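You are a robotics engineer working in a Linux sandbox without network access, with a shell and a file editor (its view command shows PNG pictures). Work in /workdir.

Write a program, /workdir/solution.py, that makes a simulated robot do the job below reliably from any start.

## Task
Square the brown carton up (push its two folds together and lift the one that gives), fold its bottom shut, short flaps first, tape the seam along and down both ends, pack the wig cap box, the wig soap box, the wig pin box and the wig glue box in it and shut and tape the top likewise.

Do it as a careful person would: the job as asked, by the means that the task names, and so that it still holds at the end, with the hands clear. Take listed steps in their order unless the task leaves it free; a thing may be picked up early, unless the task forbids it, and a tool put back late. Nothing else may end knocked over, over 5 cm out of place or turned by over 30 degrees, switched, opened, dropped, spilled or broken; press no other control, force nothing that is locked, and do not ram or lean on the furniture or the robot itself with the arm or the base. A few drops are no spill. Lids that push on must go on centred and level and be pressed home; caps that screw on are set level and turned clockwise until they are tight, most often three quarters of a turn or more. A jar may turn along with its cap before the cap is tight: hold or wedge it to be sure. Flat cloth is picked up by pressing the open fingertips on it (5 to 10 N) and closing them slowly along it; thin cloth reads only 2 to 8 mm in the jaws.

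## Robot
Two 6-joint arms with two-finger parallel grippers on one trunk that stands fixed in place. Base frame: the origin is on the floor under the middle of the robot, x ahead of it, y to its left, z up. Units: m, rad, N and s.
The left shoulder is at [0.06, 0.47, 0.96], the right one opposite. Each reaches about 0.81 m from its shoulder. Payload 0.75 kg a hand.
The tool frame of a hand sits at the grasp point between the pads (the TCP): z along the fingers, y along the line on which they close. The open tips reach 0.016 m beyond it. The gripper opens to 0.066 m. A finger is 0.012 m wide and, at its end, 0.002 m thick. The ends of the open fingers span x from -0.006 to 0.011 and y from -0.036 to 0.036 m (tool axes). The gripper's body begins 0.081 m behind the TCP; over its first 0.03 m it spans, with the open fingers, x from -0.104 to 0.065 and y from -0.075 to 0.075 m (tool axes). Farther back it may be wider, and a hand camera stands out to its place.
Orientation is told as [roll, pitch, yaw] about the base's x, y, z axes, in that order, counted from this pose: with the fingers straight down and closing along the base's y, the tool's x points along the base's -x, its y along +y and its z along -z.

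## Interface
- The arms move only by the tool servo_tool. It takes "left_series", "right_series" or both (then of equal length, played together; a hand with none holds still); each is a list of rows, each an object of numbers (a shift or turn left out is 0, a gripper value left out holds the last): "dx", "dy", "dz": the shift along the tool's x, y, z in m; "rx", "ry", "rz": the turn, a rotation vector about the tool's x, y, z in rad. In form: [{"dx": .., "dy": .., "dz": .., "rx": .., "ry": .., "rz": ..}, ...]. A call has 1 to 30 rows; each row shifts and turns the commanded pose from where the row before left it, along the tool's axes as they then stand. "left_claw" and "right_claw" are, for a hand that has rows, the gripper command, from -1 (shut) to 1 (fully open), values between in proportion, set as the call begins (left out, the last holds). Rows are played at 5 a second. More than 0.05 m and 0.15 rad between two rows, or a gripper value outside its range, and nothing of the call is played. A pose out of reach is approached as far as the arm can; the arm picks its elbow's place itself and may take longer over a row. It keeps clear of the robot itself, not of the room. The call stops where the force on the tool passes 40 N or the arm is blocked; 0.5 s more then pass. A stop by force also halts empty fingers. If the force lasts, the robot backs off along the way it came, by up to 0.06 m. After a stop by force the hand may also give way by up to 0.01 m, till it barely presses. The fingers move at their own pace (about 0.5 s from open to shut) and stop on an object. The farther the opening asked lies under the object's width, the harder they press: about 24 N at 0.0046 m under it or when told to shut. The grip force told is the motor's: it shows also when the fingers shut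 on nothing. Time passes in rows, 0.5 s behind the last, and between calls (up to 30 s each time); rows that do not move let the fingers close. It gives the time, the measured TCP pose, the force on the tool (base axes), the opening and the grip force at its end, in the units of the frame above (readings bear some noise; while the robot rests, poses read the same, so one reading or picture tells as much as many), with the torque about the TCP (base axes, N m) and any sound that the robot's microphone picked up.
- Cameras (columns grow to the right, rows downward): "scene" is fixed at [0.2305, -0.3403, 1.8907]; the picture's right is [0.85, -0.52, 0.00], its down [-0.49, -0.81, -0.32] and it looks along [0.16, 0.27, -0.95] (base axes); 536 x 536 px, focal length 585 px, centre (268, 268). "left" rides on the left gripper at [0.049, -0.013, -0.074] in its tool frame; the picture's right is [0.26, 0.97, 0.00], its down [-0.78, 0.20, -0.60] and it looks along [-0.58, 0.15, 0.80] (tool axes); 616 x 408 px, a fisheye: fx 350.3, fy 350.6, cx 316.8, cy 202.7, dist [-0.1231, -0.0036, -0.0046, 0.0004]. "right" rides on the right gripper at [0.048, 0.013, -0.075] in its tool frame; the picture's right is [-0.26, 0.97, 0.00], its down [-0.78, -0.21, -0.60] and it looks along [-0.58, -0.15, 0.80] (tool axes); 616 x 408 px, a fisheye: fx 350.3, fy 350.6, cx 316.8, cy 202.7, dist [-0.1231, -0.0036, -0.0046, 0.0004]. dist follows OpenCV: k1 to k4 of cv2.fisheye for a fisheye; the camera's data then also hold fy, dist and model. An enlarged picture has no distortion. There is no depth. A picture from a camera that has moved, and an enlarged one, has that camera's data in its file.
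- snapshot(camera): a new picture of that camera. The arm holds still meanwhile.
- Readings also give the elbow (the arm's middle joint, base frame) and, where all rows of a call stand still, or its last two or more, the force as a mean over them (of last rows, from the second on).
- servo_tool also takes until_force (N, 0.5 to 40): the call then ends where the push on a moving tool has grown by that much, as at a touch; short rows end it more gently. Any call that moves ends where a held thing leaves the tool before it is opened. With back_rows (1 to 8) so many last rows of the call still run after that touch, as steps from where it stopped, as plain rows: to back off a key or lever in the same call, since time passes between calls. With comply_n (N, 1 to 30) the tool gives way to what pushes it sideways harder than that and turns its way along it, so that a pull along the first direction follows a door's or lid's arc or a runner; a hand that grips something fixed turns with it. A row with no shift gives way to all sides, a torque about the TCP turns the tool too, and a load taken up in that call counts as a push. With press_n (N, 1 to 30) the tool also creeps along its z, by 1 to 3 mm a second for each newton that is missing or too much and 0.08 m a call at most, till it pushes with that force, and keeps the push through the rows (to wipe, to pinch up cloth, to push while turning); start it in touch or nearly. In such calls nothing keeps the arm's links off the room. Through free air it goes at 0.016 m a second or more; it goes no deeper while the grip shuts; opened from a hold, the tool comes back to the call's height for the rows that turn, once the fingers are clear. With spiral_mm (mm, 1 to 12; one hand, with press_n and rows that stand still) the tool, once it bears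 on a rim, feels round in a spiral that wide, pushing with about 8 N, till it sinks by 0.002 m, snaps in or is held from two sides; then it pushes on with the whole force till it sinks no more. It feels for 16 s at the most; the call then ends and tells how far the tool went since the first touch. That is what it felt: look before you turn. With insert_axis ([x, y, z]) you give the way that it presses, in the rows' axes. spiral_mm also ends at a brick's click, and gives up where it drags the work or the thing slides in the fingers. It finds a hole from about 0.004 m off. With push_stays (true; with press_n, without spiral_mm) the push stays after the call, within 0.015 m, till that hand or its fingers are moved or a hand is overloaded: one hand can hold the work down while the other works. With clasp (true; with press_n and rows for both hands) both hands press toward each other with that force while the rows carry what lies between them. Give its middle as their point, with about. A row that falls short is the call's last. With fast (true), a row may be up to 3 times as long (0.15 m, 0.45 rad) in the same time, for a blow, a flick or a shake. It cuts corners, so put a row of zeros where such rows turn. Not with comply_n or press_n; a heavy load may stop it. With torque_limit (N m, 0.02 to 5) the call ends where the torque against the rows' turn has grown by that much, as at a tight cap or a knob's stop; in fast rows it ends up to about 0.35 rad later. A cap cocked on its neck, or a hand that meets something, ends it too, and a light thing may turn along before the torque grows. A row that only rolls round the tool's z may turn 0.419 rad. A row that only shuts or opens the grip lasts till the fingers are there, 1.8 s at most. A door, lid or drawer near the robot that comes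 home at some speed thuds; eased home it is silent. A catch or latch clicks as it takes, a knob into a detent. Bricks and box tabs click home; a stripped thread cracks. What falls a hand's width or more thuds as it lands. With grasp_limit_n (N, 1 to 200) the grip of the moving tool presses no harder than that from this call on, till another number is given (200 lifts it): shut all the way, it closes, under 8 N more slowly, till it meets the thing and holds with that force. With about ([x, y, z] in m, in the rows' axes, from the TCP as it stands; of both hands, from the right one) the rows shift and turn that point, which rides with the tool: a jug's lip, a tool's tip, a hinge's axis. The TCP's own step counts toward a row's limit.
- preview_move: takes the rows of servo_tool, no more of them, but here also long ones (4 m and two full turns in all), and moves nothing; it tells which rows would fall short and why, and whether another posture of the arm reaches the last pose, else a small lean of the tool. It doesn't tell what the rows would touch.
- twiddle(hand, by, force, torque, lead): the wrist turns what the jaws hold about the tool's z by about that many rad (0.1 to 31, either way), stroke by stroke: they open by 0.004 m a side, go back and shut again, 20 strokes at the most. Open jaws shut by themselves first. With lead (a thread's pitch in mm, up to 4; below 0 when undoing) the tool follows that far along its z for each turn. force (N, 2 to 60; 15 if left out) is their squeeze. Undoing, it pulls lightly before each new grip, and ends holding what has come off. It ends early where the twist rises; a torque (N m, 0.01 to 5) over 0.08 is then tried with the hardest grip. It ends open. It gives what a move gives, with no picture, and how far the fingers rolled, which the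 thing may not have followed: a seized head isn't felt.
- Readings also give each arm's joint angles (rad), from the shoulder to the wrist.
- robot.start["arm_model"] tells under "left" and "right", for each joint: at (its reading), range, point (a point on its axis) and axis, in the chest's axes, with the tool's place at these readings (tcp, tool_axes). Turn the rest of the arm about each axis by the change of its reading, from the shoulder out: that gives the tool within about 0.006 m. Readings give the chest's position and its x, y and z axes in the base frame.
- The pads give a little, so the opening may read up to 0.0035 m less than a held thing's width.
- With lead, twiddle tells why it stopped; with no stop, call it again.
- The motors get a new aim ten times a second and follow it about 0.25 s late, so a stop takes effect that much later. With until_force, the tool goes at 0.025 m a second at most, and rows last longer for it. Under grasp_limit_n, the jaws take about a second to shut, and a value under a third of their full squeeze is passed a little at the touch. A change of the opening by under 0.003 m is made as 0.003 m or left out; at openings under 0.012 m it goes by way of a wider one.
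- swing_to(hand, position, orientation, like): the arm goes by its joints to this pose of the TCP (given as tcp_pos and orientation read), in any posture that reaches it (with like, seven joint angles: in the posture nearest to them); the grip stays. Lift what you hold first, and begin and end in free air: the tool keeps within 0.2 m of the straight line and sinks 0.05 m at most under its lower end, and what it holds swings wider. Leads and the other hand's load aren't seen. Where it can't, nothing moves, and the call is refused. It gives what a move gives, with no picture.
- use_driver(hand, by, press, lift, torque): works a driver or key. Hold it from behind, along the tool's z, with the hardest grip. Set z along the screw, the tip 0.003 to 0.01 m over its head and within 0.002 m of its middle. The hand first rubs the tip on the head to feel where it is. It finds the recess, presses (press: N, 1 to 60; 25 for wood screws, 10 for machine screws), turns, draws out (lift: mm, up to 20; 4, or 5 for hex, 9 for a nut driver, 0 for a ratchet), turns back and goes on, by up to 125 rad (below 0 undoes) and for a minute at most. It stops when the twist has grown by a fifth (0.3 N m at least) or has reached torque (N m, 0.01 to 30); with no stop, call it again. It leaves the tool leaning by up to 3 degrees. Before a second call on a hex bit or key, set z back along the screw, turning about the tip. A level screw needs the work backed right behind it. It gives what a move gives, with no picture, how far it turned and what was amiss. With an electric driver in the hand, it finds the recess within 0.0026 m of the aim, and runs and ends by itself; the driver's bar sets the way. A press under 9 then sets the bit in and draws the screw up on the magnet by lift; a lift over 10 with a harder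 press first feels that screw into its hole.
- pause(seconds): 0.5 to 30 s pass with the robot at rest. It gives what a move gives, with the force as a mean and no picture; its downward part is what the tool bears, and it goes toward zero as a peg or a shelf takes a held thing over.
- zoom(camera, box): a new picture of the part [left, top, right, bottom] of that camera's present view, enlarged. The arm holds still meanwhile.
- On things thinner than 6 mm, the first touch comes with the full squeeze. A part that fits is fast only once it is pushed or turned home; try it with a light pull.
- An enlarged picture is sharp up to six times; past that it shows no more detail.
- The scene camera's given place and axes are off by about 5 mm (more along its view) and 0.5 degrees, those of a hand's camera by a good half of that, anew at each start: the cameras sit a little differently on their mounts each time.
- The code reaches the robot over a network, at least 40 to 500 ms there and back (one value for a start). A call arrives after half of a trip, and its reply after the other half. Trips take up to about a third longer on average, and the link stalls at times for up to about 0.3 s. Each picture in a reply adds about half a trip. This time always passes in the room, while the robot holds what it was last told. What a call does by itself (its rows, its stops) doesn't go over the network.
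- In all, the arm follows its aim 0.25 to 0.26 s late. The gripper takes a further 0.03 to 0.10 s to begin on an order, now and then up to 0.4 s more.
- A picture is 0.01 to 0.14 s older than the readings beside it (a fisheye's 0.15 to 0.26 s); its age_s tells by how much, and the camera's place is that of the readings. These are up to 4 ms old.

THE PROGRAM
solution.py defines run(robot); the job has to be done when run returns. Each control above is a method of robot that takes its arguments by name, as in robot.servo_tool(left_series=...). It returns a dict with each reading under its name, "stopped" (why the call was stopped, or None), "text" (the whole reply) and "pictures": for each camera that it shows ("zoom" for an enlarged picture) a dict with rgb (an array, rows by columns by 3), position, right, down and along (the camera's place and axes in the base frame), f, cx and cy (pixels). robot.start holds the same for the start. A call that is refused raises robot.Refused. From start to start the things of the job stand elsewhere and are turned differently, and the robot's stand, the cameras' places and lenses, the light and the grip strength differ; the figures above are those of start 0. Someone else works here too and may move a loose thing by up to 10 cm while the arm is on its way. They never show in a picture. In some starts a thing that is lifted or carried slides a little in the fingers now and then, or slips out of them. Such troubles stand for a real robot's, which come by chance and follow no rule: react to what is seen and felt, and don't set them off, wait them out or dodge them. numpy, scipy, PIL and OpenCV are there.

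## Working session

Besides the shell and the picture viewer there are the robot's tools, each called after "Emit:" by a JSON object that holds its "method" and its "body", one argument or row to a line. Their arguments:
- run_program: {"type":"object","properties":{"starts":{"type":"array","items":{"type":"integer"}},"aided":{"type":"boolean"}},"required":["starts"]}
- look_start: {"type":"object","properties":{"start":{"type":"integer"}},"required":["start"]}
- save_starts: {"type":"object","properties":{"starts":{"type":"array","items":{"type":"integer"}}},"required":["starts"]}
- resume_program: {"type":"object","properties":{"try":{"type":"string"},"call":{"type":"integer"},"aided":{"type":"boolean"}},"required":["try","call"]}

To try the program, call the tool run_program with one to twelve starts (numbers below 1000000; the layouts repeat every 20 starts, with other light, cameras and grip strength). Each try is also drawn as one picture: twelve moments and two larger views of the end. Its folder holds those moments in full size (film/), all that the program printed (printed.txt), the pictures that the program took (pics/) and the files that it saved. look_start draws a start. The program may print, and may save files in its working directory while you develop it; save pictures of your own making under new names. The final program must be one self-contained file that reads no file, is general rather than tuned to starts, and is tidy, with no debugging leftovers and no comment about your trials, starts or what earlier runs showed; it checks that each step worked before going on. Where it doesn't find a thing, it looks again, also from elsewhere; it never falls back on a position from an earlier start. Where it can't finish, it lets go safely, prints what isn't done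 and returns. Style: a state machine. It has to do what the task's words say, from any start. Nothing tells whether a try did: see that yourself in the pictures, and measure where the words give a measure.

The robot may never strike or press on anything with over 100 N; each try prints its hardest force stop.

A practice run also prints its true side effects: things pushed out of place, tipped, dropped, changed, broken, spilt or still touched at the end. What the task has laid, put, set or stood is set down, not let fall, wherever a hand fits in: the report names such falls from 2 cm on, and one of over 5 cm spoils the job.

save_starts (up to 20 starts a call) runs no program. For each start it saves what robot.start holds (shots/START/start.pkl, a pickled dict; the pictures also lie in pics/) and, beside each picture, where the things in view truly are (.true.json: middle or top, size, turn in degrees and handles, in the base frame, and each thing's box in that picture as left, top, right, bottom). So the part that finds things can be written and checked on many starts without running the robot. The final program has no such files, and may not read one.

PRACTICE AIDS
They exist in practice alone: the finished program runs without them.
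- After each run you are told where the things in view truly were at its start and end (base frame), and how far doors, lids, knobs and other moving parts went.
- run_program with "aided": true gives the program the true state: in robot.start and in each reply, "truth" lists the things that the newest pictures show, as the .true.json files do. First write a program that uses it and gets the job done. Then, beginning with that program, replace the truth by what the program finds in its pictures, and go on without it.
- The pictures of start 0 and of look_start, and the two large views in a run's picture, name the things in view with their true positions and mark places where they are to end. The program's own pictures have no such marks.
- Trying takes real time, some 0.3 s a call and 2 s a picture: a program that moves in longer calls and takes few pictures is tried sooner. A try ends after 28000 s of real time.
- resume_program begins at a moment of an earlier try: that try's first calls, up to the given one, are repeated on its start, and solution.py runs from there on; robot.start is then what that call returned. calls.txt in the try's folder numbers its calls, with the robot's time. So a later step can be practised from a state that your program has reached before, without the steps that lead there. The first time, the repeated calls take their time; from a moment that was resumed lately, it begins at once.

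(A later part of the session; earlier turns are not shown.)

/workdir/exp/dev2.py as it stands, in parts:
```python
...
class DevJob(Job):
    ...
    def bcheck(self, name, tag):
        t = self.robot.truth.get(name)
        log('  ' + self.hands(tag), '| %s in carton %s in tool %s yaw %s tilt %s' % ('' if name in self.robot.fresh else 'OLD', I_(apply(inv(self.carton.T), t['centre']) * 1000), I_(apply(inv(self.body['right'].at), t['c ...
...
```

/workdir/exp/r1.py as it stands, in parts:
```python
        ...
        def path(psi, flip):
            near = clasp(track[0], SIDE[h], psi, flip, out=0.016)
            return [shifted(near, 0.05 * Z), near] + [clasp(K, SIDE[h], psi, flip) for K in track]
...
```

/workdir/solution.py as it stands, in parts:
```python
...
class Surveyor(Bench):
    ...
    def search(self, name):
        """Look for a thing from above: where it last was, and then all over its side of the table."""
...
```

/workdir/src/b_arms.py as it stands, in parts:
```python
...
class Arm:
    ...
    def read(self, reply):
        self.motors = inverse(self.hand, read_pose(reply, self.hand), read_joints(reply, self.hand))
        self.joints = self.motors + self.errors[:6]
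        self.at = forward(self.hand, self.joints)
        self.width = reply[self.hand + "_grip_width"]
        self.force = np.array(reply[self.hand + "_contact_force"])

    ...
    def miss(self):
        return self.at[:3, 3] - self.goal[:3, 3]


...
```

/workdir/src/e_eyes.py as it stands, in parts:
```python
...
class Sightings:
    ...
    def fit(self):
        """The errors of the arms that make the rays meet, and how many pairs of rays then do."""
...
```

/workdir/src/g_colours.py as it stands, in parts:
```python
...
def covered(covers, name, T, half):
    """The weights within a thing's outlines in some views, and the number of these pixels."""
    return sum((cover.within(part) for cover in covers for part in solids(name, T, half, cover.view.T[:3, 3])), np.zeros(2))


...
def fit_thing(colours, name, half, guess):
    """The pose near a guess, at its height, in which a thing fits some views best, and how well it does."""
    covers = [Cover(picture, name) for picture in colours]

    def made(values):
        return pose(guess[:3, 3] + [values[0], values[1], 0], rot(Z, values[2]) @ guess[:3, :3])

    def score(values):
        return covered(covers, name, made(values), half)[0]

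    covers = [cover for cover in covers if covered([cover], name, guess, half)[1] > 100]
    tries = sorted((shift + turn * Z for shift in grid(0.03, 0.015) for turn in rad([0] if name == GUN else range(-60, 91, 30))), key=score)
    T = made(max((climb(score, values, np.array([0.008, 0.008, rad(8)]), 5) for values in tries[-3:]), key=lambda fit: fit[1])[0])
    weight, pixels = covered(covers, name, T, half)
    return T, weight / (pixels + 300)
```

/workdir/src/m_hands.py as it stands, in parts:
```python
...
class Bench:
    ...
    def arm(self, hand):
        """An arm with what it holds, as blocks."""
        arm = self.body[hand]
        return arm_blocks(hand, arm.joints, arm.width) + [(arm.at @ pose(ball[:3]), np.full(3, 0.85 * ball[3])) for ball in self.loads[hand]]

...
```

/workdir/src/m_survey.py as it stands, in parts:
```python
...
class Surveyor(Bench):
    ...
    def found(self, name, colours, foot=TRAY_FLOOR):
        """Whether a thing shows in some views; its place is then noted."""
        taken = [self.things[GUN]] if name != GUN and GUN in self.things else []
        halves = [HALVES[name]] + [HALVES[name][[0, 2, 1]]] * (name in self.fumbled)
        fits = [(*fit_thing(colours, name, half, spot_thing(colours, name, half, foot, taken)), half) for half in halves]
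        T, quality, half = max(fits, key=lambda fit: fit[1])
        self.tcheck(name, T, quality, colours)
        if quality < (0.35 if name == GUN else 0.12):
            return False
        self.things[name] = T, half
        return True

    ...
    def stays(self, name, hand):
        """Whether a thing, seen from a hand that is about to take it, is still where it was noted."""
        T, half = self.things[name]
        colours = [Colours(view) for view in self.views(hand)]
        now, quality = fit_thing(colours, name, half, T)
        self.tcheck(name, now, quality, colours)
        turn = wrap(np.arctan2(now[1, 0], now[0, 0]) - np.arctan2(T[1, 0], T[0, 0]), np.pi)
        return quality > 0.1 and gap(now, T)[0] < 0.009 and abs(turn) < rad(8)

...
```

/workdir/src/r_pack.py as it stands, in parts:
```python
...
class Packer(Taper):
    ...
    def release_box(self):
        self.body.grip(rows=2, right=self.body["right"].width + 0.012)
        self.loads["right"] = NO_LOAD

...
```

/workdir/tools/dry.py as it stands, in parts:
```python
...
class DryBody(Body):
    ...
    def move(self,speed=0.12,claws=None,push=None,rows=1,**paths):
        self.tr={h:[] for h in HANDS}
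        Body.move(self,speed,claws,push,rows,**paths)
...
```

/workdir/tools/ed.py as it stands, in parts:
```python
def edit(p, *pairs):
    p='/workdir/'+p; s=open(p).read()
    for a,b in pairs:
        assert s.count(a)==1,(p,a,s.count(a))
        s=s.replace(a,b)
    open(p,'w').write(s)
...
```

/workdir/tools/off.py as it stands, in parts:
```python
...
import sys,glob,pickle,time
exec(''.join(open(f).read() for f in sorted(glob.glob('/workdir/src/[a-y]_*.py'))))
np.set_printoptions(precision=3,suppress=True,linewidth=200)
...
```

```bash
cd /workdir; cat src/r_pack.py; cat exp/dev2.py; cat tools/mk.py
```

```text
# ---------------------------------------------------------------- turning the carton over and packing it

CLASP, CLASP_SPAN = 8.0, 0.052
SLOTS = dict(zip(BOXES, ((0.0, 0.0), (0.067, 0.0), (-0.065, 0.0), (0.0, 0.034))))
FLOOR = CARD - HEIGHT / 2
SPREAD, GENTLE = rad(-35), 10


def box_hold(size, lean, roll):
    """The tool in the frame of a box (x across it, y along it), leaning toward the box's -y and rolled toward its -x."""
    R = rot(Y, -roll) @ rot(X, lean) @ aim(-Z, -X)
    return tip_pose(np.array([0, 0.008, size[2] / 2 - 0.014]), R)


def box_rim(size):
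    return np.array([(i, j, h) for i in (-1, 1) for j in (-1, 0, 1) for h in (-1, 1)]) * size / 2


class Packer(Taper):

    def shift_carton(self, place, heading):
        """Take the standing carton by two opposite corners, each between the open fingers of a hand, and slide it to a place."""
        k = self.carton
        lag = np.clip(0.4 * (heading - k.heading()), -rad(6), rad(6))
        goal = pose([place[0], place[1], k.T[2, 3]], rot(Z, heading + lag))
        self.maybe += [k.at(blend(k.T, goal, 0.5)), k.at(goal)]
        stops = [(k, 0.03)] + [(k.at(blend(k.T, goal, share)), 0) for share in np.linspace(0, 1, 5)] + [(k.at(goal), 0.03)]
        height = np.clip(TABLE + 0.075 - k.T[2, 3], -0.02, 0.025)
        scene = [([], state.blocks()) for state, _ in stops]

        def contact(hand, state, out, slant, bearing, spin):
            side = np.clip(bearing - state.heading(), rad(25), rad(68))
            inward = -SIDE[hand] * np.array([np.cos(side), np.sin(side), 0])
            between = SIDE[hand] * np.array([HALF - 0.028 * np.sin(side), WIDTH / 2 + CARD - 0.028 * np.cos(side), 0]) + height * Z
            fingers = inward * np.cos(slant) - Z * np.sin(slant)
            R = aim(fingers, np.cross(Z, fingers)) @ rot(Z, spin)
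            return state.T @ tip_pose(between - out * inward, R, 0.005 * np.sign(inward @ R[:, 0]))

        ways = {}
        for hand in HANDS:
            keys = [(slant, bearing, spin) for slant in (30, 40, 50) for bearing in (60, 80) for spin in (0, 180)]
            options = [(key, ((key[0] - 40) / 20) ** 2, [contact(hand, *stop, *rad(key)) for stop in stops]) for key in keys]
            ways[hand] = choose(hand, options, hand_balls(hand, 0.06), self.fixed(), lambda key: scene, self.body[hand].joints)
        for way in ways.values():
            self.enter(way, 0.06)
        squeeze = [unit((b[:3, 3] - a[:3, 3]) * [1, 1, 0]) * 3.0 for a, b in zip(ways["left"].path, ways["right"].path)]
        self.body.move(0.05, push={hand: SIDE[hand] * squeeze[1] for hand in HANDS}, **{hand: way.path[1] for hand, way in ways.items()})
        self.check("clasped")
        self.body.move(0.08, push={hand: SIDE[hand] * np.array(squeeze[2:-1]) for hand in HANDS}, **{hand: way.path[2:-1] for hand, way in ways.items()})
        self.check("slid")
        self.body.move(0.08, push={hand: 0 * Z for hand in HANDS}, **{hand: way.path[-1] for hand, way in ways.items()})
        self.carton = k.at(goal @ pose(R=rot(Z, -lag)))

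    def tip_over(self, place):
        """Clasp the long walls and give the taped carton a quarter turn, on its way from upside down to upright.

        The left fingertips bear head-on, so that they grip and drive; the right one bears aslant, so that it slides.
        """
        k = self.carton
        across, middle = k.T[:3, 1], np.array([0, 0, -0.016])
        turns, lifts = rad([0, 0, 0, 15, 30, 45, 60, 75, 90, 90, 90]), [0, 0, 0.012, 0.018, 0.02, 0.02, 0.02, 0.02, 0.016, 0, 0]

        def stages(sense):
            return [(k.on_table(k.T[:3, :3] @ rot(Y, sense * turn), k.T[:2, 3] + (place - k.T[:2, 3]) * turn / turns[-1], lift), sense * turn, out)
                    for turn, lift, out in zip(turns, lifts, [0.025] + [0] * 9 + [0.025])]

        def contact(state, hand, R, out):
            edge = 0.005 * np.sign(-SIDE[hand] * across @ R[:, 0])
            return tip_pose(apply(state.T, middle + SIDE[hand] * (WIDTH / 2 + CARD + out) * Y), R, edge)

        def driver(turn, slant, begin):
            fingers = -across * np.cos(slant) - Z * np.sin(slant)
            return rot(across, turn - begin) @ aim(fingers, np.cross(Z, fingers))

        def prop(turn, slant, aside, spin):
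            fingers = rot(Z, aside) @ across * np.cos(slant) - Z * np.sin(slant)
            return aim(fingers, np.cross(Z, fingers)) @ rot(Z, spin)

        def plan(hand, axes, width, keys, stops):
            scene = [([], state.blocks()) for state, _, _ in stops]
            options = [(key, cost, [contact(state, hand, axes(turn, *rad(key)), out) for state, turn, out in stops]) for key, cost in keys]
            return choose(hand, options, hand_balls(hand, width), self.fixed(), lambda key: scene, self.body[hand].joints)

        stops = {sense: stages(sense) for sense in (1, -1) if sense * k.T[2, 0] < 0.5}
        drivers = {sense: plan("left", driver, CLASP_SPAN, [((8, sense * begin), 0) for begin in (60, 75, 90)], stops[sense]) for sense in stops}
        sense = min(drivers, key=lambda sense: drivers[sense].cost)
        props = [((slant, aside, spin), ((slant - 40) / 25) ** 2 + (aside / 20) ** 2) for slant in (35, 45, 55) for aside in (0, -12, -24) for spin in (0, 180)]
        ways = {"left": drivers[sense], "right": plan("right", prop, 0.0, props, stops[sense])}
        self.enter(ways["left"], CLASP_SPAN)
        self.enter(ways["right"], 0.0)
        turned = stops[sense][-1][0]
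        self.maybe.append(turned if k.stands() else turned.flipped().facing(SEAM))

        def run(speed, stretch, push=None):
            self.body.move(speed, push=push, **{hand: way.path[stretch] for hand, way in ways.items()})
            self.check(str(stretch))

        run(0.04, 1, {hand: -SIDE[hand] * CLASP * across for hand in HANDS})
        run(0.1, slice(2, -2))
        run(0.04, -2)
        run(0.08, -1, {hand: 0 * Z for hand in HANDS})
        self.carton = self.maybe[-1]

    def spread_flaps(self):
        """Bend both long flaps outward, to make room for the hand."""
        k = self.carton
        stations = np.array([(0.04, 0.115), (0.045, 0.05), (0.085, 0.048), (0.115, 0.035), (0.13, 0.012), (0.132, 0.11)])
        ways = {}
        for hand in ("right", "left"):
            tips = [np.array([0, SIDE[hand] * y, HEIGHT / 2 + z]) for y, z in stations]
            options = [((out, along, spin), ((out - 20) / 20) ** 2 + (along / 40) ** 2,
                        [k.T @ tip_pose(tip, rot(X, -SIDE[hand] * rad(out)) @ rot(Y, rad(along)) @ DOWN @ rot(Z, rad(spin))) for tip in tips])
                       for out in (15, 25) for along in (-30, -15, 0) for spin in (90, 270)]
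            mate = [arm_blocks("right", q, 0) for q in ways["right"].q] if ways else [[]] * len(stations)
            scene = [(k.blocks(but=[("front", "upper"), ("back", "upper")]) + blocks, []) for blocks in mate]
            ways[hand] = choose(hand, options, hand_balls(hand, 0), self.fixed(), lambda key: scene, self.body[hand].joints)
        for way in ways.values():
            self.enter(way, 0.0)
        self.body.move(0.1, **{hand: way.path[1] for hand, way in ways.items()})
        self.check("inside")
        self.body.move(0.07, **{hand: way.path[2:5] for hand, way in ways.items()})
        self.check("spread")
        self.body.move(0.12, **{hand: way.path[5] for hand, way in ways.items()})
        self.carton = k.folded(("front", "back"), SPREAD)

    def pick_box(self, name):
        """Take a box by its long sides and lift it."""
        size, arm = 2 * self.things[name][1][[1, 0, 2]], self.body["right"]
        width = min(size[0] + 0.022, JAW)
        options = [((lean, roll), ((lean - 18) / 15) ** 2 + (roll / 12) ** 2,
                    [shifted(self.things[name][0] @ pose(R=rot(Z, turn)) @ box_hold(size, rad(lean), rad(roll)), rise * Z) for rise in (0.06, 0)])
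                   for turn in rad([90, -90]) for lean in (18, 26, 34) for roll in (-22, -15, -8, 0, 8, 15, 22)]
        self.pick = choose("right", options, hand_balls("right", width), TRUNK + self.carton.blocks(), None, arm.joints)
        self.enter(self.pick, width)
        self.body.move(0.08, right=shifted(self.pick.path[1], 0.026 * Z))
        self.body.settle("right", tries=1)
        if not self.stays(name, "right"):
            raise Trouble("the %s has been moved" % name)
        self.body.move(0.05, right=self.pick.path[1])
        if arm.miss()[2] > 0.006:
            raise Trouble("the fingers have come down on the %s" % name)
        self.bcheck(name, "down")
        self.body.grip(rows=5, limit=GENTLE, right=0.0)
        if abs(arm.width + 0.001 - size[0]) > 0.006:
            self.body.grip(rows=2, right=width)
            raise Trouble("the fingers aren't on the long sides of the %s" % name)
        del self.things[name]
        self.size, corners = size, box_rim(size)
        self.loads["right"] = np.c_[apply(inv(box_hold(size, rad(self.pick.key[0]), 0)), corners - 0.006 * np.sign(corners)), np.full(len(corners), 0.006)]
        self.body.move(0.12, right=self.pick.path[0])
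        self.bcheck(name, "lifted")

    def release_box(self):
        self.body.grip(rows=2, right=self.body["right"].width + 0.012)
        self.loads["right"] = NO_LOAD

    def return_box(self):
        """Set the held box down where it was taken."""
        self.enter(self.pick)
        self.body.move(0.06, right=shifted(self.pick.path[1], 0.002 * Z))
        self.release_box()
        self.body.move(0.12, right=self.pick.path[0])

    def stow_box(self, name):
        """Lower the held box into the middle of the carton, move it over to its place and let go."""
        size, (slot, level), k, pick = self.size, SLOTS[name], self.carton, self.pick
        hold, corners = box_hold(size, rad(pick.key[0]), 0), box_rim(size)
        aside = min(WIDTH / 2 - size[1] / 2 - 0.011, 0.018)
        roll = np.sign(slot) * rad(22)

        def held(x, y, z, lean, roll=0.0):
            R = box_hold(size, rad(lean), roll)[:3, :3] @ hold[:3, :3].T
            return k.T @ pose([x, y, FLOOR + z - (corners @ R[2]).min()], R) @ hold

        def lowering(lean, more):
            inside = [held(0, aside, 0.07, lean + more / 4), held(slot * 0.9, aside, 0.045, lean, roll)] if slot else [held(0, aside, level + 0.035, lean + more / 6)]
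            return [held(0, 0, 0.185, lean + more), held(0, aside / 2, 0.12, lean + more * 0.7)] + inside + [held(slot, aside, level + 0.007, lean, roll)]

        options = [((lean, more), ((lean - pick.key[0]) / 12) ** 2 + (more / 15) ** 2, lowering(lean, more)) for lean in (10, 14, 18, 22, 26) for more in (0, 8, 16)]
        scene = [(k.blocks(), [])] * len(options[0][2])
        way = choose("right", options, hand_balls("right", size[0]), self.fixed(), lambda key: scene, self.body["right"].joints, 0.012)
        self.enter(way)
        self.bcheck(name, "over")
        self.body.move(0.1, right=way.path[1:-1])
        self.bcheck(name, "in")
        if np.linalg.norm(self.body["right"].miss()) > 0.012:
            raise Trouble("the %s has caught on the carton" % name)
        self.body.move(0.06, right=way.path[-1])
        self.bcheck(name, "low")
        self.release_box()
        self.bcheck(name, "let go")
        self.body.move(0.15, right=way.path[-2::-1])
        self.bcheck(name, "out")

    def lies_inside(self, name):
        """Whether a look from above shows a box in the carton."""
        k = self.carton
        self.watch("right", k.T[:3, 3], [(0, -0.04, 0.3), (-0.03, -0.07, 0.3), (0, -0.1, 0.28)])
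        if not self.found(name, [Colours(view) for view in self.views("right")], TRAY_FLOOR + SLOTS[name][1]):
            return False
        inside = distances(self.things[name][0][:3, 3], [(k.T, np.array([LENGTH, WIDTH, 2 * HEIGHT]) / 2)]) < 0
        if inside:
            del self.things[name]
        return inside
def gun_now(j, hand='left'):
    b = j.body; t = b.robot.truth['red tape gun']; A = b[hand].at; d = unit(np.array(t['centre']) - t['handles'][0]); y = A[:3, 1]
    x = unit(d - y * (d @ y)); return gun_truth(b.robot, np.column_stack([x, y, np.cross(x, y)]))
def gcheck(j, tag):
    b = j.body; G = gun_now(j); T = inv(b['left'].at) @ G; I = lambda v: ','.join('%d' % round(x) for x in v)
    S = seam_frame(j.carton); L = inv(S) @ G
    log('[%d t%.0f] %s' % (b.robot.n, b.robot.t, tag), ' '.join('%s m %s F %s w%.1f' % (h[0].upper(), I(S[:3, :3].T @ b[h].miss() * 1000), I(S[:3, :3].T @ b[h].force), b[h].width * 1000) for h in HANDS),
        '| gun%s pinch %s pivot %.0f play %.1f roller %s lean %.0f axis %s' % ('' if 'red tape gun' in b.robot.fresh else ' OLD', I(apply(inv(T), [0, 0, TIP - 0.004]) * 1000), np.degrees(np.arctan2(T[2, 0], -T[0, 0])), np.degrees(np.arcsin(T[1, 0])),
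        I(apply(L, ROLLER) * 1000), np.degrees(np.arctan2(-L[0, 0], -L[2, 0])), I(L[:3, 2] * 57.3)), 'own %.0f %.0f' % (np.degrees(np.arctan2(G[2, 1], -G[2, 0])), np.degrees(np.arcsin(G[2, 2]))), 'grip %.1f' % b.reply['left_grip_force'])
    return G
def dump_views(j, name, views, **more):
    pickle.dump(dict(views=[dict(v.__dict__) for v in views], truth=dict(j.robot.truth), fresh=list(j.robot.fresh), errors={h: j.body[h].errors for h in HANDS},
                     joints={h: (j.body[h].joints, j.body[h].width) for h in HANDS}, **more), open('v_%s.pkl' % name, 'wb'))

# dev wrapper for the state machine: logs against the truth when aided, dumps views, checkpoints at each state
I_ = lambda v: ','.join('%d' % round(x) for x in v)
class DevJob(Job):
    def __init__(self, robot):
        b, extra = begin(robot)
        Job.__init__(self, b.robot) if CK is None else None
        self.robot, self.body = b.robot, b
        if extra:
            state = dict(extra); LAST[0] = Carton(state.pop('LAST'))
            for k, v in state.items():
                if k in ('carton',): v = v and Carton(*v)
                if k == 'maybe': v = [Carton(*x) for x in v]
                if k == 'pick': w = Way.__new__(Way); w.__dict__.update(v); v = w
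                setattr(self, k, v)
            self.visits[self.state, self.taped] -= 1
    def note(self, *w): log('   ', *w)
    def aided(self): return bool(self.robot.truth)
    def entering(self, state):
        log('STATE %s [%d t%.0f]' % (state, self.robot.n, self.robot.t))
        s = {k: v for k, v in self.__dict__.items() if k not in ('robot', 'body')}; pk = lambda c: (c.T, c.corner, c.flaps)
        if self.carton is not None: s['carton'] = pk(self.carton)
        s['maybe'] = [pk(c) for c in self.maybe]
        if 'pick' in s: s['pick'] = dict(s['pick'].__dict__)
        pickle.dump(dict(n=self.robot.n, arms={h: self.body[h].__dict__ for h in HANDS}, scene={k: v for k, v in SCENE.items() if k != 'rgb'}, extra=dict(s, LAST=LAST[0].T if LAST[0] is not None else pose()), truth=self.robot.truth), open('ck_%d.pkl' % self.robot.n, 'wb'))
    def hands(self, tag):
        b = self.body
        return '[%d t%.0f] %s ' % (self.robot.n, self.robot.t, tag) + ' '.join('%s m %s w%.0f' % (h[0].upper(), I_(b[h].miss() * 1000), b[h].width * 1000) for h in HANDS if b[h].goal is not None)
    def truek(self, near):
        if not any(k in self.robot.fresh for k in ('left wall', 'right wall', 'back wall')) or sum('flap' in k or 'wall' in k for k in self.robot.fresh) < 3: return None
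        Ts = [near.T] + ([LAST[0].T] if LAST[0] is not None else [])
        cands = [T @ np.diag(d) for T in Ts for d in ([1., 1, 1, 1], [1., -1, -1, 1], [-1., -1, 1, 1], [-1., 1, -1, 1])]
        k = LAST[0] = min((carton_truth(self.robot, T) for T in cands), key=lambda c: c.err); err = k.err
        if k.T[:3, 2] @ near.T[:3, 2] < 0: k = k.flipped()
        if k.T[:3, 0] @ near.T[:3, 0] < 0: k = Carton(k.T @ np.diag([-1., -1, 1, 1]), k.corner, k.flaps[[2, 3, 0, 1, 6, 7, 4, 5]])
        k.err = err
        return k
    def kstr(self, k):
        return '%s az%.0f ez %s co%.0f fl %s' % (I_(k.T[:3, 3] * 1000), np.degrees(np.arctan2(-k.T[0, 1], k.T[1, 1]) if abs(k.T[2, 0]) > .7 else k.heading()), I_(k.T[:3, 2] * 10), np.degrees(k.corner), I_(np.degrees(k.flaps[4:])))
    def check(self, tag):
        k = self.truek(self.carton) if self.aided() else None
        log('  ' + self.hands(tag), '| true ' + self.kstr(k) if k else '')
    def dump(self, name, views, **more):
        if DUMP: dump_views(self, '%03d_%s' % (self.robot.n, name) if name != 'cal' else name, views, **more)
    def kcheck(self, views, k, q, fits):
        t = self.truek(k) if self.aided() else None
        log('  SEEN', self.kstr(k), 'q%.2f' % q, I_(sorted((f[1] for f in fits), reverse=True)[:4]), '| true ' + self.kstr(t) if t else '')
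        pk = lambda c: (c.T, c.corner, c.flaps)
        self.dump('look', views, carton=pk(t or k), belief=pk(self.carton), seen=pk(k), maybe=[pk(c) for c in self.maybe])
    def tcheck(self, name, T, q, colours):
        t = self.robot.fresh.get(name) or self.robot.truth.get(name)
        log('  FOUND', name, I_(T[:3, 3] * 1000), 'y%.0f q%.2f' % (np.degrees(np.arctan2(T[1, 0], T[0, 0])), q), '| true %s y%s t%s' % (I_(np.array(t['centre']) * 1000), t['yaw'], t.get('tilt')) if t else '')
        if len(colours) < 3: self.dump(name.split()[1], [c.view for c in colours], name_=name, T=T)
    def hcheck(self, views, values, q):
        log('  HELD', I_(values[:3] * 1000), I_(np.degrees(values[3:])), 'q%.2f' % q); self.dump('held', views, tool=self.body['left'].at); self.gcheck('held')
    def gcheck(self, tag):
        if self.aided() and 'red tape gun' in self.robot.truth: gcheck(self, tag)
        else: log('  ' + self.hands(tag))
    def bcheck(self, name, tag):
        t = self.robot.truth.get(name)
        log('  ' + self.hands(tag), '| %s in carton %s in tool %s yaw %s tilt %s' % ('' if name in self.robot.fresh else 'OLD', I_(apply(inv(self.carton.T), t['centre']) * 1000), I_(apply(inv(self.body['right'].at), t['centre']) * 1000), t['yaw'], t.get('tilt')) if t else '')
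    def may(self, state):
        return Job.may(self, state) and not (STOP and STOP(self, state))
    def give_up(self, trouble):
        log('GIVE UP', self.state, trouble)
        if not (STOP and STOP(self, self.state)): Job.give_up(self, trouble)
def run(robot):
    j = DevJob(robot)
    try: j.run()
    except Exception as e:
        import traceback; log(traceback.format_exc()); print('FAILED', repr(e))
    log('END', j.state, 'taped', j.taped, j.unpacked, 't%.0f' % j.robot.t); print('END', j.state, j.taped, len(j.unpacked))
DUMP, STOP = True, None
# usage: mk.py EXPFILE [RUN CKNAME]
import sys,glob,base64,zlib,pickle
src=''.join(open(f).read() for f in sorted(glob.glob('src/[a-y]_*.py')))
src=src[:src.index('def run(robot):')]
ck='None'
if len(sys.argv)>2:
    run=glob.glob('runs/%s*'%sys.argv[2])[0]
    raw=open('%s/ck_%s.pkl'%(run,sys.argv[3]),'rb').read()
    ck=repr(base64.b64encode(zlib.compress(raw)).decode())
    print('resume',run,'call',pickle.loads(raw)['n'])
out=src+open('exp/dev.py').read()+open('exp/dev2.py').read()+'CK = %s\n'%ck+open(sys.argv[1]).read()
compile(out,'solution.py','exec')
open('solution.py','w').write(out)
```

```bash
cd /workdir; cat > /tmp/e.py <<'EOF'
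exec(open('/workdir/tools/ed.py').read())
edit('src/g_colours.py',
 ('''    """The pose near a guess, at its height, in which a thing fits some views best, and how well it does."""''',
  '''    """The pose near a guess, at its height, in which a thing fits some views best; how well it does, and its weight in all."""'''),
 ('''    weight, pixels = covered(covers, name, T, half)
    return T, weight / (pixels + 300)''','''    weight, pixels = covered(covers, name, T, half)
    return T, weight / (pixels + 300), weight'''))
edit('src/m_survey.py',
 ('T, quality, half = max(fits, key=lambda fit: fit[1])','T, quality, _, half = max(fits, key=lambda fit: fit[2])'),
 ('now, quality = fit_thing(colours, name, half, T)','now, quality, _ = fit_thing(colours, name, half, T)'))
edit('src/r_pack.py',
 ('''        self.body.move(0.05, right=self.pick.path[1])
        if arm.miss()[2] > 0.006:''','''        self.fumbled.add(name)
        self.body.move(0.05, right=self.pick.path[1])
        if arm.miss()[2] > 0.006:'''),
 ('''        self.release_box()
        self.bcheck(name, "let go")''','''        self.release_box()
        self.fumbled.discard(name)
        self.bcheck(name, "let go")'''))
EOF
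python3 /tmp/e.py; cat tools/ed.py; cat tools/dry.py; cat tools/dryall.sh; cat exp/dev.py | head -80
```

```text
def edit(p, *pairs):
    p='/workdir/'+p; s=open(p).read()
    for a,b in pairs:
        assert s.count(a)==1,(p,a,s.count(a))
        s=s.replace(a,b)
    open(p,'w').write(s)
def cut(p, a, b, new):
    """replace from a up to (not including) b; b None = end"""
    p='/workdir/'+p; s=open(p).read(); assert s.count(a)==1,(p,a,s.count(a))
    i=s.index(a); j=len(s) if b is None else s.index(b,i+1)
    open(p,'w').write(s[:i]+new+s[j:])
# offline dry run of the motion plan: dry.py LAYOUT... ; V=1 for all notes
import sys,glob,pickle,time,os
exec(''.join(open(f).read() for f in sorted(glob.glob('/workdir/src/[a-r]_*.py'))))
np.set_printoptions(precision=3,suppress=True,linewidth=200)
LAY=pickle.load(open('/workdir/tools/layouts.pkl','rb')); V=int(os.environ.get('V',0))
MOUNT={h:pose([0.049,-0.013*SIDE[h],-0.074],Rotation.from_matrix(np.column_stack([[0.26*SIDE[h],0.97,0],[-0.78,0.205*SIDE[h],-0.6],[-0.58,0.15*SIDE[h],0.8]])).as_matrix()) for h in HANDS}
class Rob:
    class Refused(Exception): pass
    t=0
    def pause(s,seconds): s.t+=seconds+.3
class DryBody(Body):
    def swing(self,hand,T,like=None):
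        a=self[hand]; q=inverse(hand,T,a.joints if like is None else like)
        self.robot.t+=1+np.abs(q-a.joints).max()/0.9
        self.J.seen(hand,np.linspace(a.joints,q,12),'swing')
        a.at,a.joints=T,q; a.restart(T)
    def move(self,speed=0.12,claws=None,push=None,rows=1,**paths):
        self.tr={h:[] for h in HANDS}
        Body.move(self,speed,claws,push,rows,**paths)
    def play(self,commands,claws,**o):
        n=len(next(iter(commands.values()))); self.robot.t+=0.2*n+0.8*(1+(n-1)//30)
        for h in commands:
            a=self[h]; a.at,a.joints=a.goal,a.q
            if h in claws: a.width=max(claws[h],self.J.between.get(h,0))
            if TR[h]: self.J.seen(h,np.array(TR[h]),'move'); TR[h].clear()
    def settle(self,*a,**k): self.robot.t+=1.2
    def touch(self,hand,way,most,first=0,**k):
        self.robot.t+=4; return shifted(self[hand].goal,way*0.012)
TR={h:[] for h in HANDS}
_cf=Arm.command_for
def cf(self,T):
    r=_cf(self,T); TR[self.hand].append(self.q); return r
Arm.command_for=cf
def leaflet(a,b):
    a,b=np.r_[a,TABLE],np.r_[b,TABLE]; u=unit(a-b); n=np.cross(u,Z); up=n*0.5+Z*0.866
    return pose((a+b)/2+0.1485*up,np.column_stack([u,up,np.cross(u,up)])),np.array([.21,.1485,.004])
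class Dry(Packer):
    def __init__(s,n):
        s.between={}; L=LAY[n]; r=Rob(); r.start=L['start']; s.robot=r; s.body=DryBody(r); s.body.J=s; s.L=L
        s.things={k:(pose(c,rot(Z,rad(y))),np.array(z)/2) for k,(c,y,z) in L['things'].items()}
        s.things['leaflet']=leaflet(*L['leaf']); s.loads={h:np.zeros((0,4)) for h in HANDS}
        s.carton=Carton(pose(L['c']+[0,-.075,.0035],LYING),rad(1.5)); s.lines=[]; s.low={}; s.maybe=[]
        s.mounts={h:MOUNT[h] for h in HANDS}
        for h in HANDS: s.body.swing(h,s.body[h].at)
        for h in HANDS: TR[h].clear()
    def seen(s,h,Q,how):
        T=np.array([forward(h,q) for q in Q]); sh=s.shape(h)
        for name,b in list(s.things.items())+[('trunk',TRUNK[0])]:
            if name in TRAYS: continue
            g=gaps(h,Q,T,sh,parts(name,*b)).min(); s.low[h[0]+':'+name]=min(s.low.get(h[0]+':'+name,1),g)
        g=gaps(h,Q[-1:],T[-1:],sh,s.arm(other(h))).min(); s.low['arms']=min(s.low.get('arms',1),g)
        s.low[h[0]+':elbow']=min(s.low.get(h[0]+':elbow',1),(Q[:,2].min()-STRETCHED)/10)
    def note(s,*w):
        if V: print('     ',*w)
        if w[0]=='travel': s.lines.append(('t'+w[1][0],w[2]))
        elif w[0] in HANDS: s.lines.append((w[0][0].upper(),float(w[2].split()[1]))); s.keys=getattr(s,'keys',[])+[(w[1],w[2].split()[3])]
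    def check(s,*a): pass
    gcheck=bcheck=check
    def stays(s,*a): return True
    def grip_handle(s,*a): s.body['left'].width=0.0217
    def views(s,*h): return []
    def step(s,name,*a):
        s.lines=[]; s.low={}; t0=time.process_time(); r0=s.robot.t; err=''
        try: getattr(s,name)(*a)
        except Trouble as e: err='FAIL '+str(e)
        bad=['%s %.0f'%x for x in s.lines if x[1]>(12 if x[0][0]!='t' else 9)]+['%s %.0f'%(k,v*1000) for k,v in s.low.items() if v<0.004 and not (name=='fetch_gun' and 'trunk' in k) and not (name=='pick_box' and 'wig' in k)]
        if V or bad or err: print('  %-13s %3.0fs cpu %.1f'%(name+(a[0][3:7] if name.endswith('_box') else ''),s.robot.t-r0,time.process_time()-t0),'; '.join(bad),err)
        if err: raise Trouble(err)
exec(open('/workdir/tools/seq.py').read())
if __name__=='__main__':
    for n in map(int,sys.argv[1:] or range(20)):
        j=Dry(n); print('layout',n,j.L['c'][:2]); t0=time.process_time()
        try: sequence(j)
        except Trouble: pass
        print('  total %.0f s, cpu %.0f'%(j.robot.t,time.process_time()-t0))
cd /workdir; (python3 tools/dry.py 0 1 2 3 4 5 6 7 8 9 > /tmp/d1.txt 2>&1 & python3 tools/dry.py 10 11 12 13 14 15 16 17 18 19 > /tmp/d2.txt 2>&1; wait); cat /tmp/d1.txt /tmp/d2.txt | grep -v total | sed 's/ cpu [0-9.]*//; s/  */ /g' | cut -c1-150


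# ---- DEV
import pickle, time, base64, zlib
np.set_printoptions(precision=4, suppress=True, linewidth=200)
LOG = open('log.txt', 'w')
BODY = []
def log(*a):
    print(*a, file=LOG); LOG.flush()
KNOWN = ('time', 'tcp_pos', 'orientation', 'contact_force', 'mean force', 'wrist_torque', 'grip_width', 'grip_force', 'joint angles', '_elbow', "z of", 'chest position', 'chest axes', 'taken', 'stops so far')
class Spy:
    def __init__(self, robot, n=0):
        self.r = robot; self.start = robot.start; self.n = n; self.Refused = robot.Refused
        self.truth = {}; self.hist = []; self.t = 0; self.see(robot.start); self.shots = []
    def see(self, r):
        self.t = r.get('time', self.t)
        self.fresh = {t['name'].replace('brown carton ', ''): t for t in r.get('truth', [])}
        self.truth.update(self.fresh)
    def __getattr__(self, k):
        f = getattr(self.r, k)
        def g(**kw):
            r = f(**kw); self.n += 1; self.see(r)
            extra = [l for l in r['text'].split('\n') if not l.split(':')[0].endswith(KNOWN) and 'of its own' not in l]
            if extra: log('  .. call', self.n, k, extra)
            arms = {h: dict(BODY[0][h].__dict__) for h in HANDS} if BODY else None
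            with open('hist.pkl', 'ab') as o: pickle.dump((self.n, k, {a: b for a, b in r.items() if a not in ('pictures',)}, arms), o)
            return r
        return g
def flaps(robot):
    return ' '.join('%s=%.4g' % (''.join(w[0] for w in k.split()), v['now']) for k, v in sorted(robot.fresh.items()) if 'now' in v and not (k in ('back wall', 'right wall') and 'left wall' in robot.fresh) and (abs(v['now']) > 0.6))
def thing(robot, k):
    t = robot.truth.get(k)
    return None if t is None else '%s%s y%s t%s' % ('' if k in robot.fresh else 'OLD', t.get('centre', t.get('top')), t.get('yaw'), t.get('tilt'))
def status(b, tag=''):
    r = b.robot
    I = lambda v: ','.join('%d' % round(x) for x in v)
    log('[%d t%.0f] %s' % (r.n, r.t, tag), ' '.join('%s %s m %s F %s w%.0f' % (h[0].upper(), I(b[h].at[:3, 3] * 1000), I(b[h].miss() * 1000), I(b[h].force), b[h].width * 1000) for h in HANDS if b[h].goal is not None), '|', flaps(r), thing(r, 'brown carton') or '')
def shot(b, name, at=None, size=0.25, cam='scene'):
    from PIL import Image, ImageDraw
    r = b.robot
    if at is None:
        p = r.snapshot(camera=cam)['pictures'][cam]
    else:
        c = SCENE; d = np.array(at) - c['position']; z = d @ c['along']
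        u, v = c['cx'] + c['f'] * (d @ c['right']) / z, c['cy'] + c['f'] * (d @ c['down']) / z; h = min(size * c['f'] / z, 267)
        u, v = np.clip(u, h, 536 - h), np.clip(v, h, 536 - h)
        p = r.zoom(camera='scene', box=[int(u - h), int(v - h), int(u + h), int(v + h)])['pictures']['zoom']
    Image.fromarray(p['rgb']).save('s%03d_%s.png' % (r.n, name))
    return p
def checkpoint(b, name, extra=None):
    pickle.dump(dict(n=b.robot.n, arms={h: b[h].__dict__ for h in HANDS}, scene={k: v for k, v in SCENE.items() if k != 'rgb'}, extra=extra, truth=b.robot.truth), open('ck_%s.pkl' % name, 'wb'))
    log('== checkpoint', name, b.robot.n)
def begin(robot):
    global SCENE
    if CK is None:
        b = Body(Spy(robot)); SCENE = robot.start['pictures']['scene']; BODY.append(b); return b, None
    ck = pickle.loads(zlib.decompress(base64.b64decode(CK)))
    b = Body.__new__(Body); b.robot = Spy(robot, ck['n']); b.arms = {h: Arm(h) for h in HANDS}
    for h in HANDS: b[h].__dict__.update(ck['arms'][h])
    SCENE = ck['scene']; b.robot.truth = {**ck['truth'], **b.robot.truth}
    BODY.append(b)
    return b, ck['extra']
def gun_truth(robot, hint=None):
    t = robot.truth['red tape gun']; c = np.array(t['centre']); d = np.array(t['handles'][0]) - c
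    if hint is None: return pose(c, rot(Z, rad(t['yaw'])))
    def f(v):
        R = rot(v) @ hint
        return np.r_[(R @ [-0.0935, -0.0175, 0] - d) / 0.001, (np.degrees(np.arccos(np.clip(R[2, 2], -1, 1))) - t['tilt']) / 0.5, (R[:, 1] - hint[:, 1]) * 3]
    return pose(c, rot(least_squares(f, np.zeros(3)).x) @ hint)
def gstat(b, tag, hand='left', quiet=False):
    t = b.robot.truth['red tape gun']; A = b[hand].at; d = unit(np.array(t['centre']) - t['handles'][0]); y = A[:3, 1]
    x = unit(d - y * (d @ y)); G = gun_truth(b.robot, np.column_stack([x, y, np.cross(x, y)])); T = inv(A) @ G
    gx, gy = T[:3, 0], T[:3, 1]
    if not quiet: status(b, tag)
    log('     gun%s tcp-in-gun %s pivot %.0f play %.1f twist %.1f roller %s foot %.3f grip %.0f' % ('' if 'red tape gun' in b.robot.fresh else ' OLD', (inv(T)[:3, 3] * 1000).round(), np.degrees(np.arctan2(gx[2], -gx[0])), np.degrees(np.arcsin(gx[1])), np.degrees(np.arcsin(T[1, 2])), (apply(G, [0.1415, -0.0505, 0.003]) * 1000).round(), t['foot_top_z'][0], b.reply[hand + '_grip_force']))
    return G
HOLD = pose([-0.106, -0.0175, -0.006], np.column_stack([-Z, Y, X]))
def gun_at(p, beta, t, n=Z):
    c, s = np.cos(rad(beta)), np.sin(rad(beta)); x, y = -(c * t + s * n), c * n - s * t
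    R = np.column_stack([x, y, np.cross(x, y)])
```

```bash
cd /workdir; sed -i 's/s.lines=\[\]; s.low={}; s.maybe=\[\]/s.lines=[]; s.low={}; s.maybe=[]; s.fumbled=set()/' tools/dry.py; V=1 timeout 500 python3 tools/dry.py 9 2>&1 | grep -v '^      ' | tail -30
cat > tools/build.py <<'EOF'
# final build: src/[a-y]_*.py without the dev hooks -> OUT (default final.py)
import sys,glob,ast,re
src=''.join(open(f).read() for f in sorted(glob.glob('/workdir/src/[a-y]_*.py')))
HOOKS={'note','check','gcheck','bcheck','tcheck','kcheck','hcheck','dump','entering'}
drop=set()
for node in ast.walk(ast.parse(src)):
    if isinstance(node,ast.Expr) and isinstance(node.value,ast.Call) and isinstance(node.value.func,ast.Attribute) and node.value.func.attr in HOOKS and getattr(node.value.func.value,'id','')=='self':
        drop|=set(range(node.lineno,node.end_lineno+1))
out=''.join(l for i,l in enumerate(src.splitlines(True),1) if i not in drop)
out=re.sub(r'\n{4,}','\n\n\n',out)
compile(out,'solution.py','exec')
assert not re.search(r'self\.(%s)\('%'|'.join(HOOKS),out)
open(sys.argv[1] if len(sys.argv)>1 else '/workdir/final.py','w').write(out)
print(len(out.splitlines()),'lines')
EOF
python3 tools/build.py; python3 -m pyflakes final.py 2>&1 | head
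```

```text
  watch           4s cpu 0.1  
  watch           3s cpu 0.1  
  pick_box pin   10s cpu 0.1  
  stow_box pin   13s cpu 0.1  
  watch           4s cpu 0.1  
  watch           3s cpu 0.1  
  pick_box glu   10s cpu 0.1  
  stow_box glu   11s cpu 0.1  
  watch           4s cpu 0.1  
  park            1s cpu 0.0  
  park            3s cpu 0.0  
  shift_carton   17s cpu 0.5  
  park            5s cpu 0.2  
  park            6s cpu 0.2  
  fold_short     24s cpu 0.5  
  park            3s cpu 0.1  
  park            3s cpu 0.0  
  fold_long      15s cpu 0.3  
  park            3s cpu 0.0  
  park            3s cpu 0.1  
  watch           3s cpu 0.0  
  fetch_gun      18s cpu 0.1  
  measure_gun    11s cpu 0.3  
  lay_tape       67s cpu 0.4  
  measure_gun     9s cpu 0.2  
  return_gun     17s cpu 0.1  
  watch           3s cpu 0.0  
  park            3s cpu 0.0  
  park            4s cpu 0.1  
  total 724 s, cpu 13
2141 lines
python3.13: No module named pyflakes
```

```bash
cd /workdir; python3 tools/mk.py exp/x1.py; df -h /workdir | tail -1
```

```text
/dev/vda        252G  2.4G   79G   3% /
```

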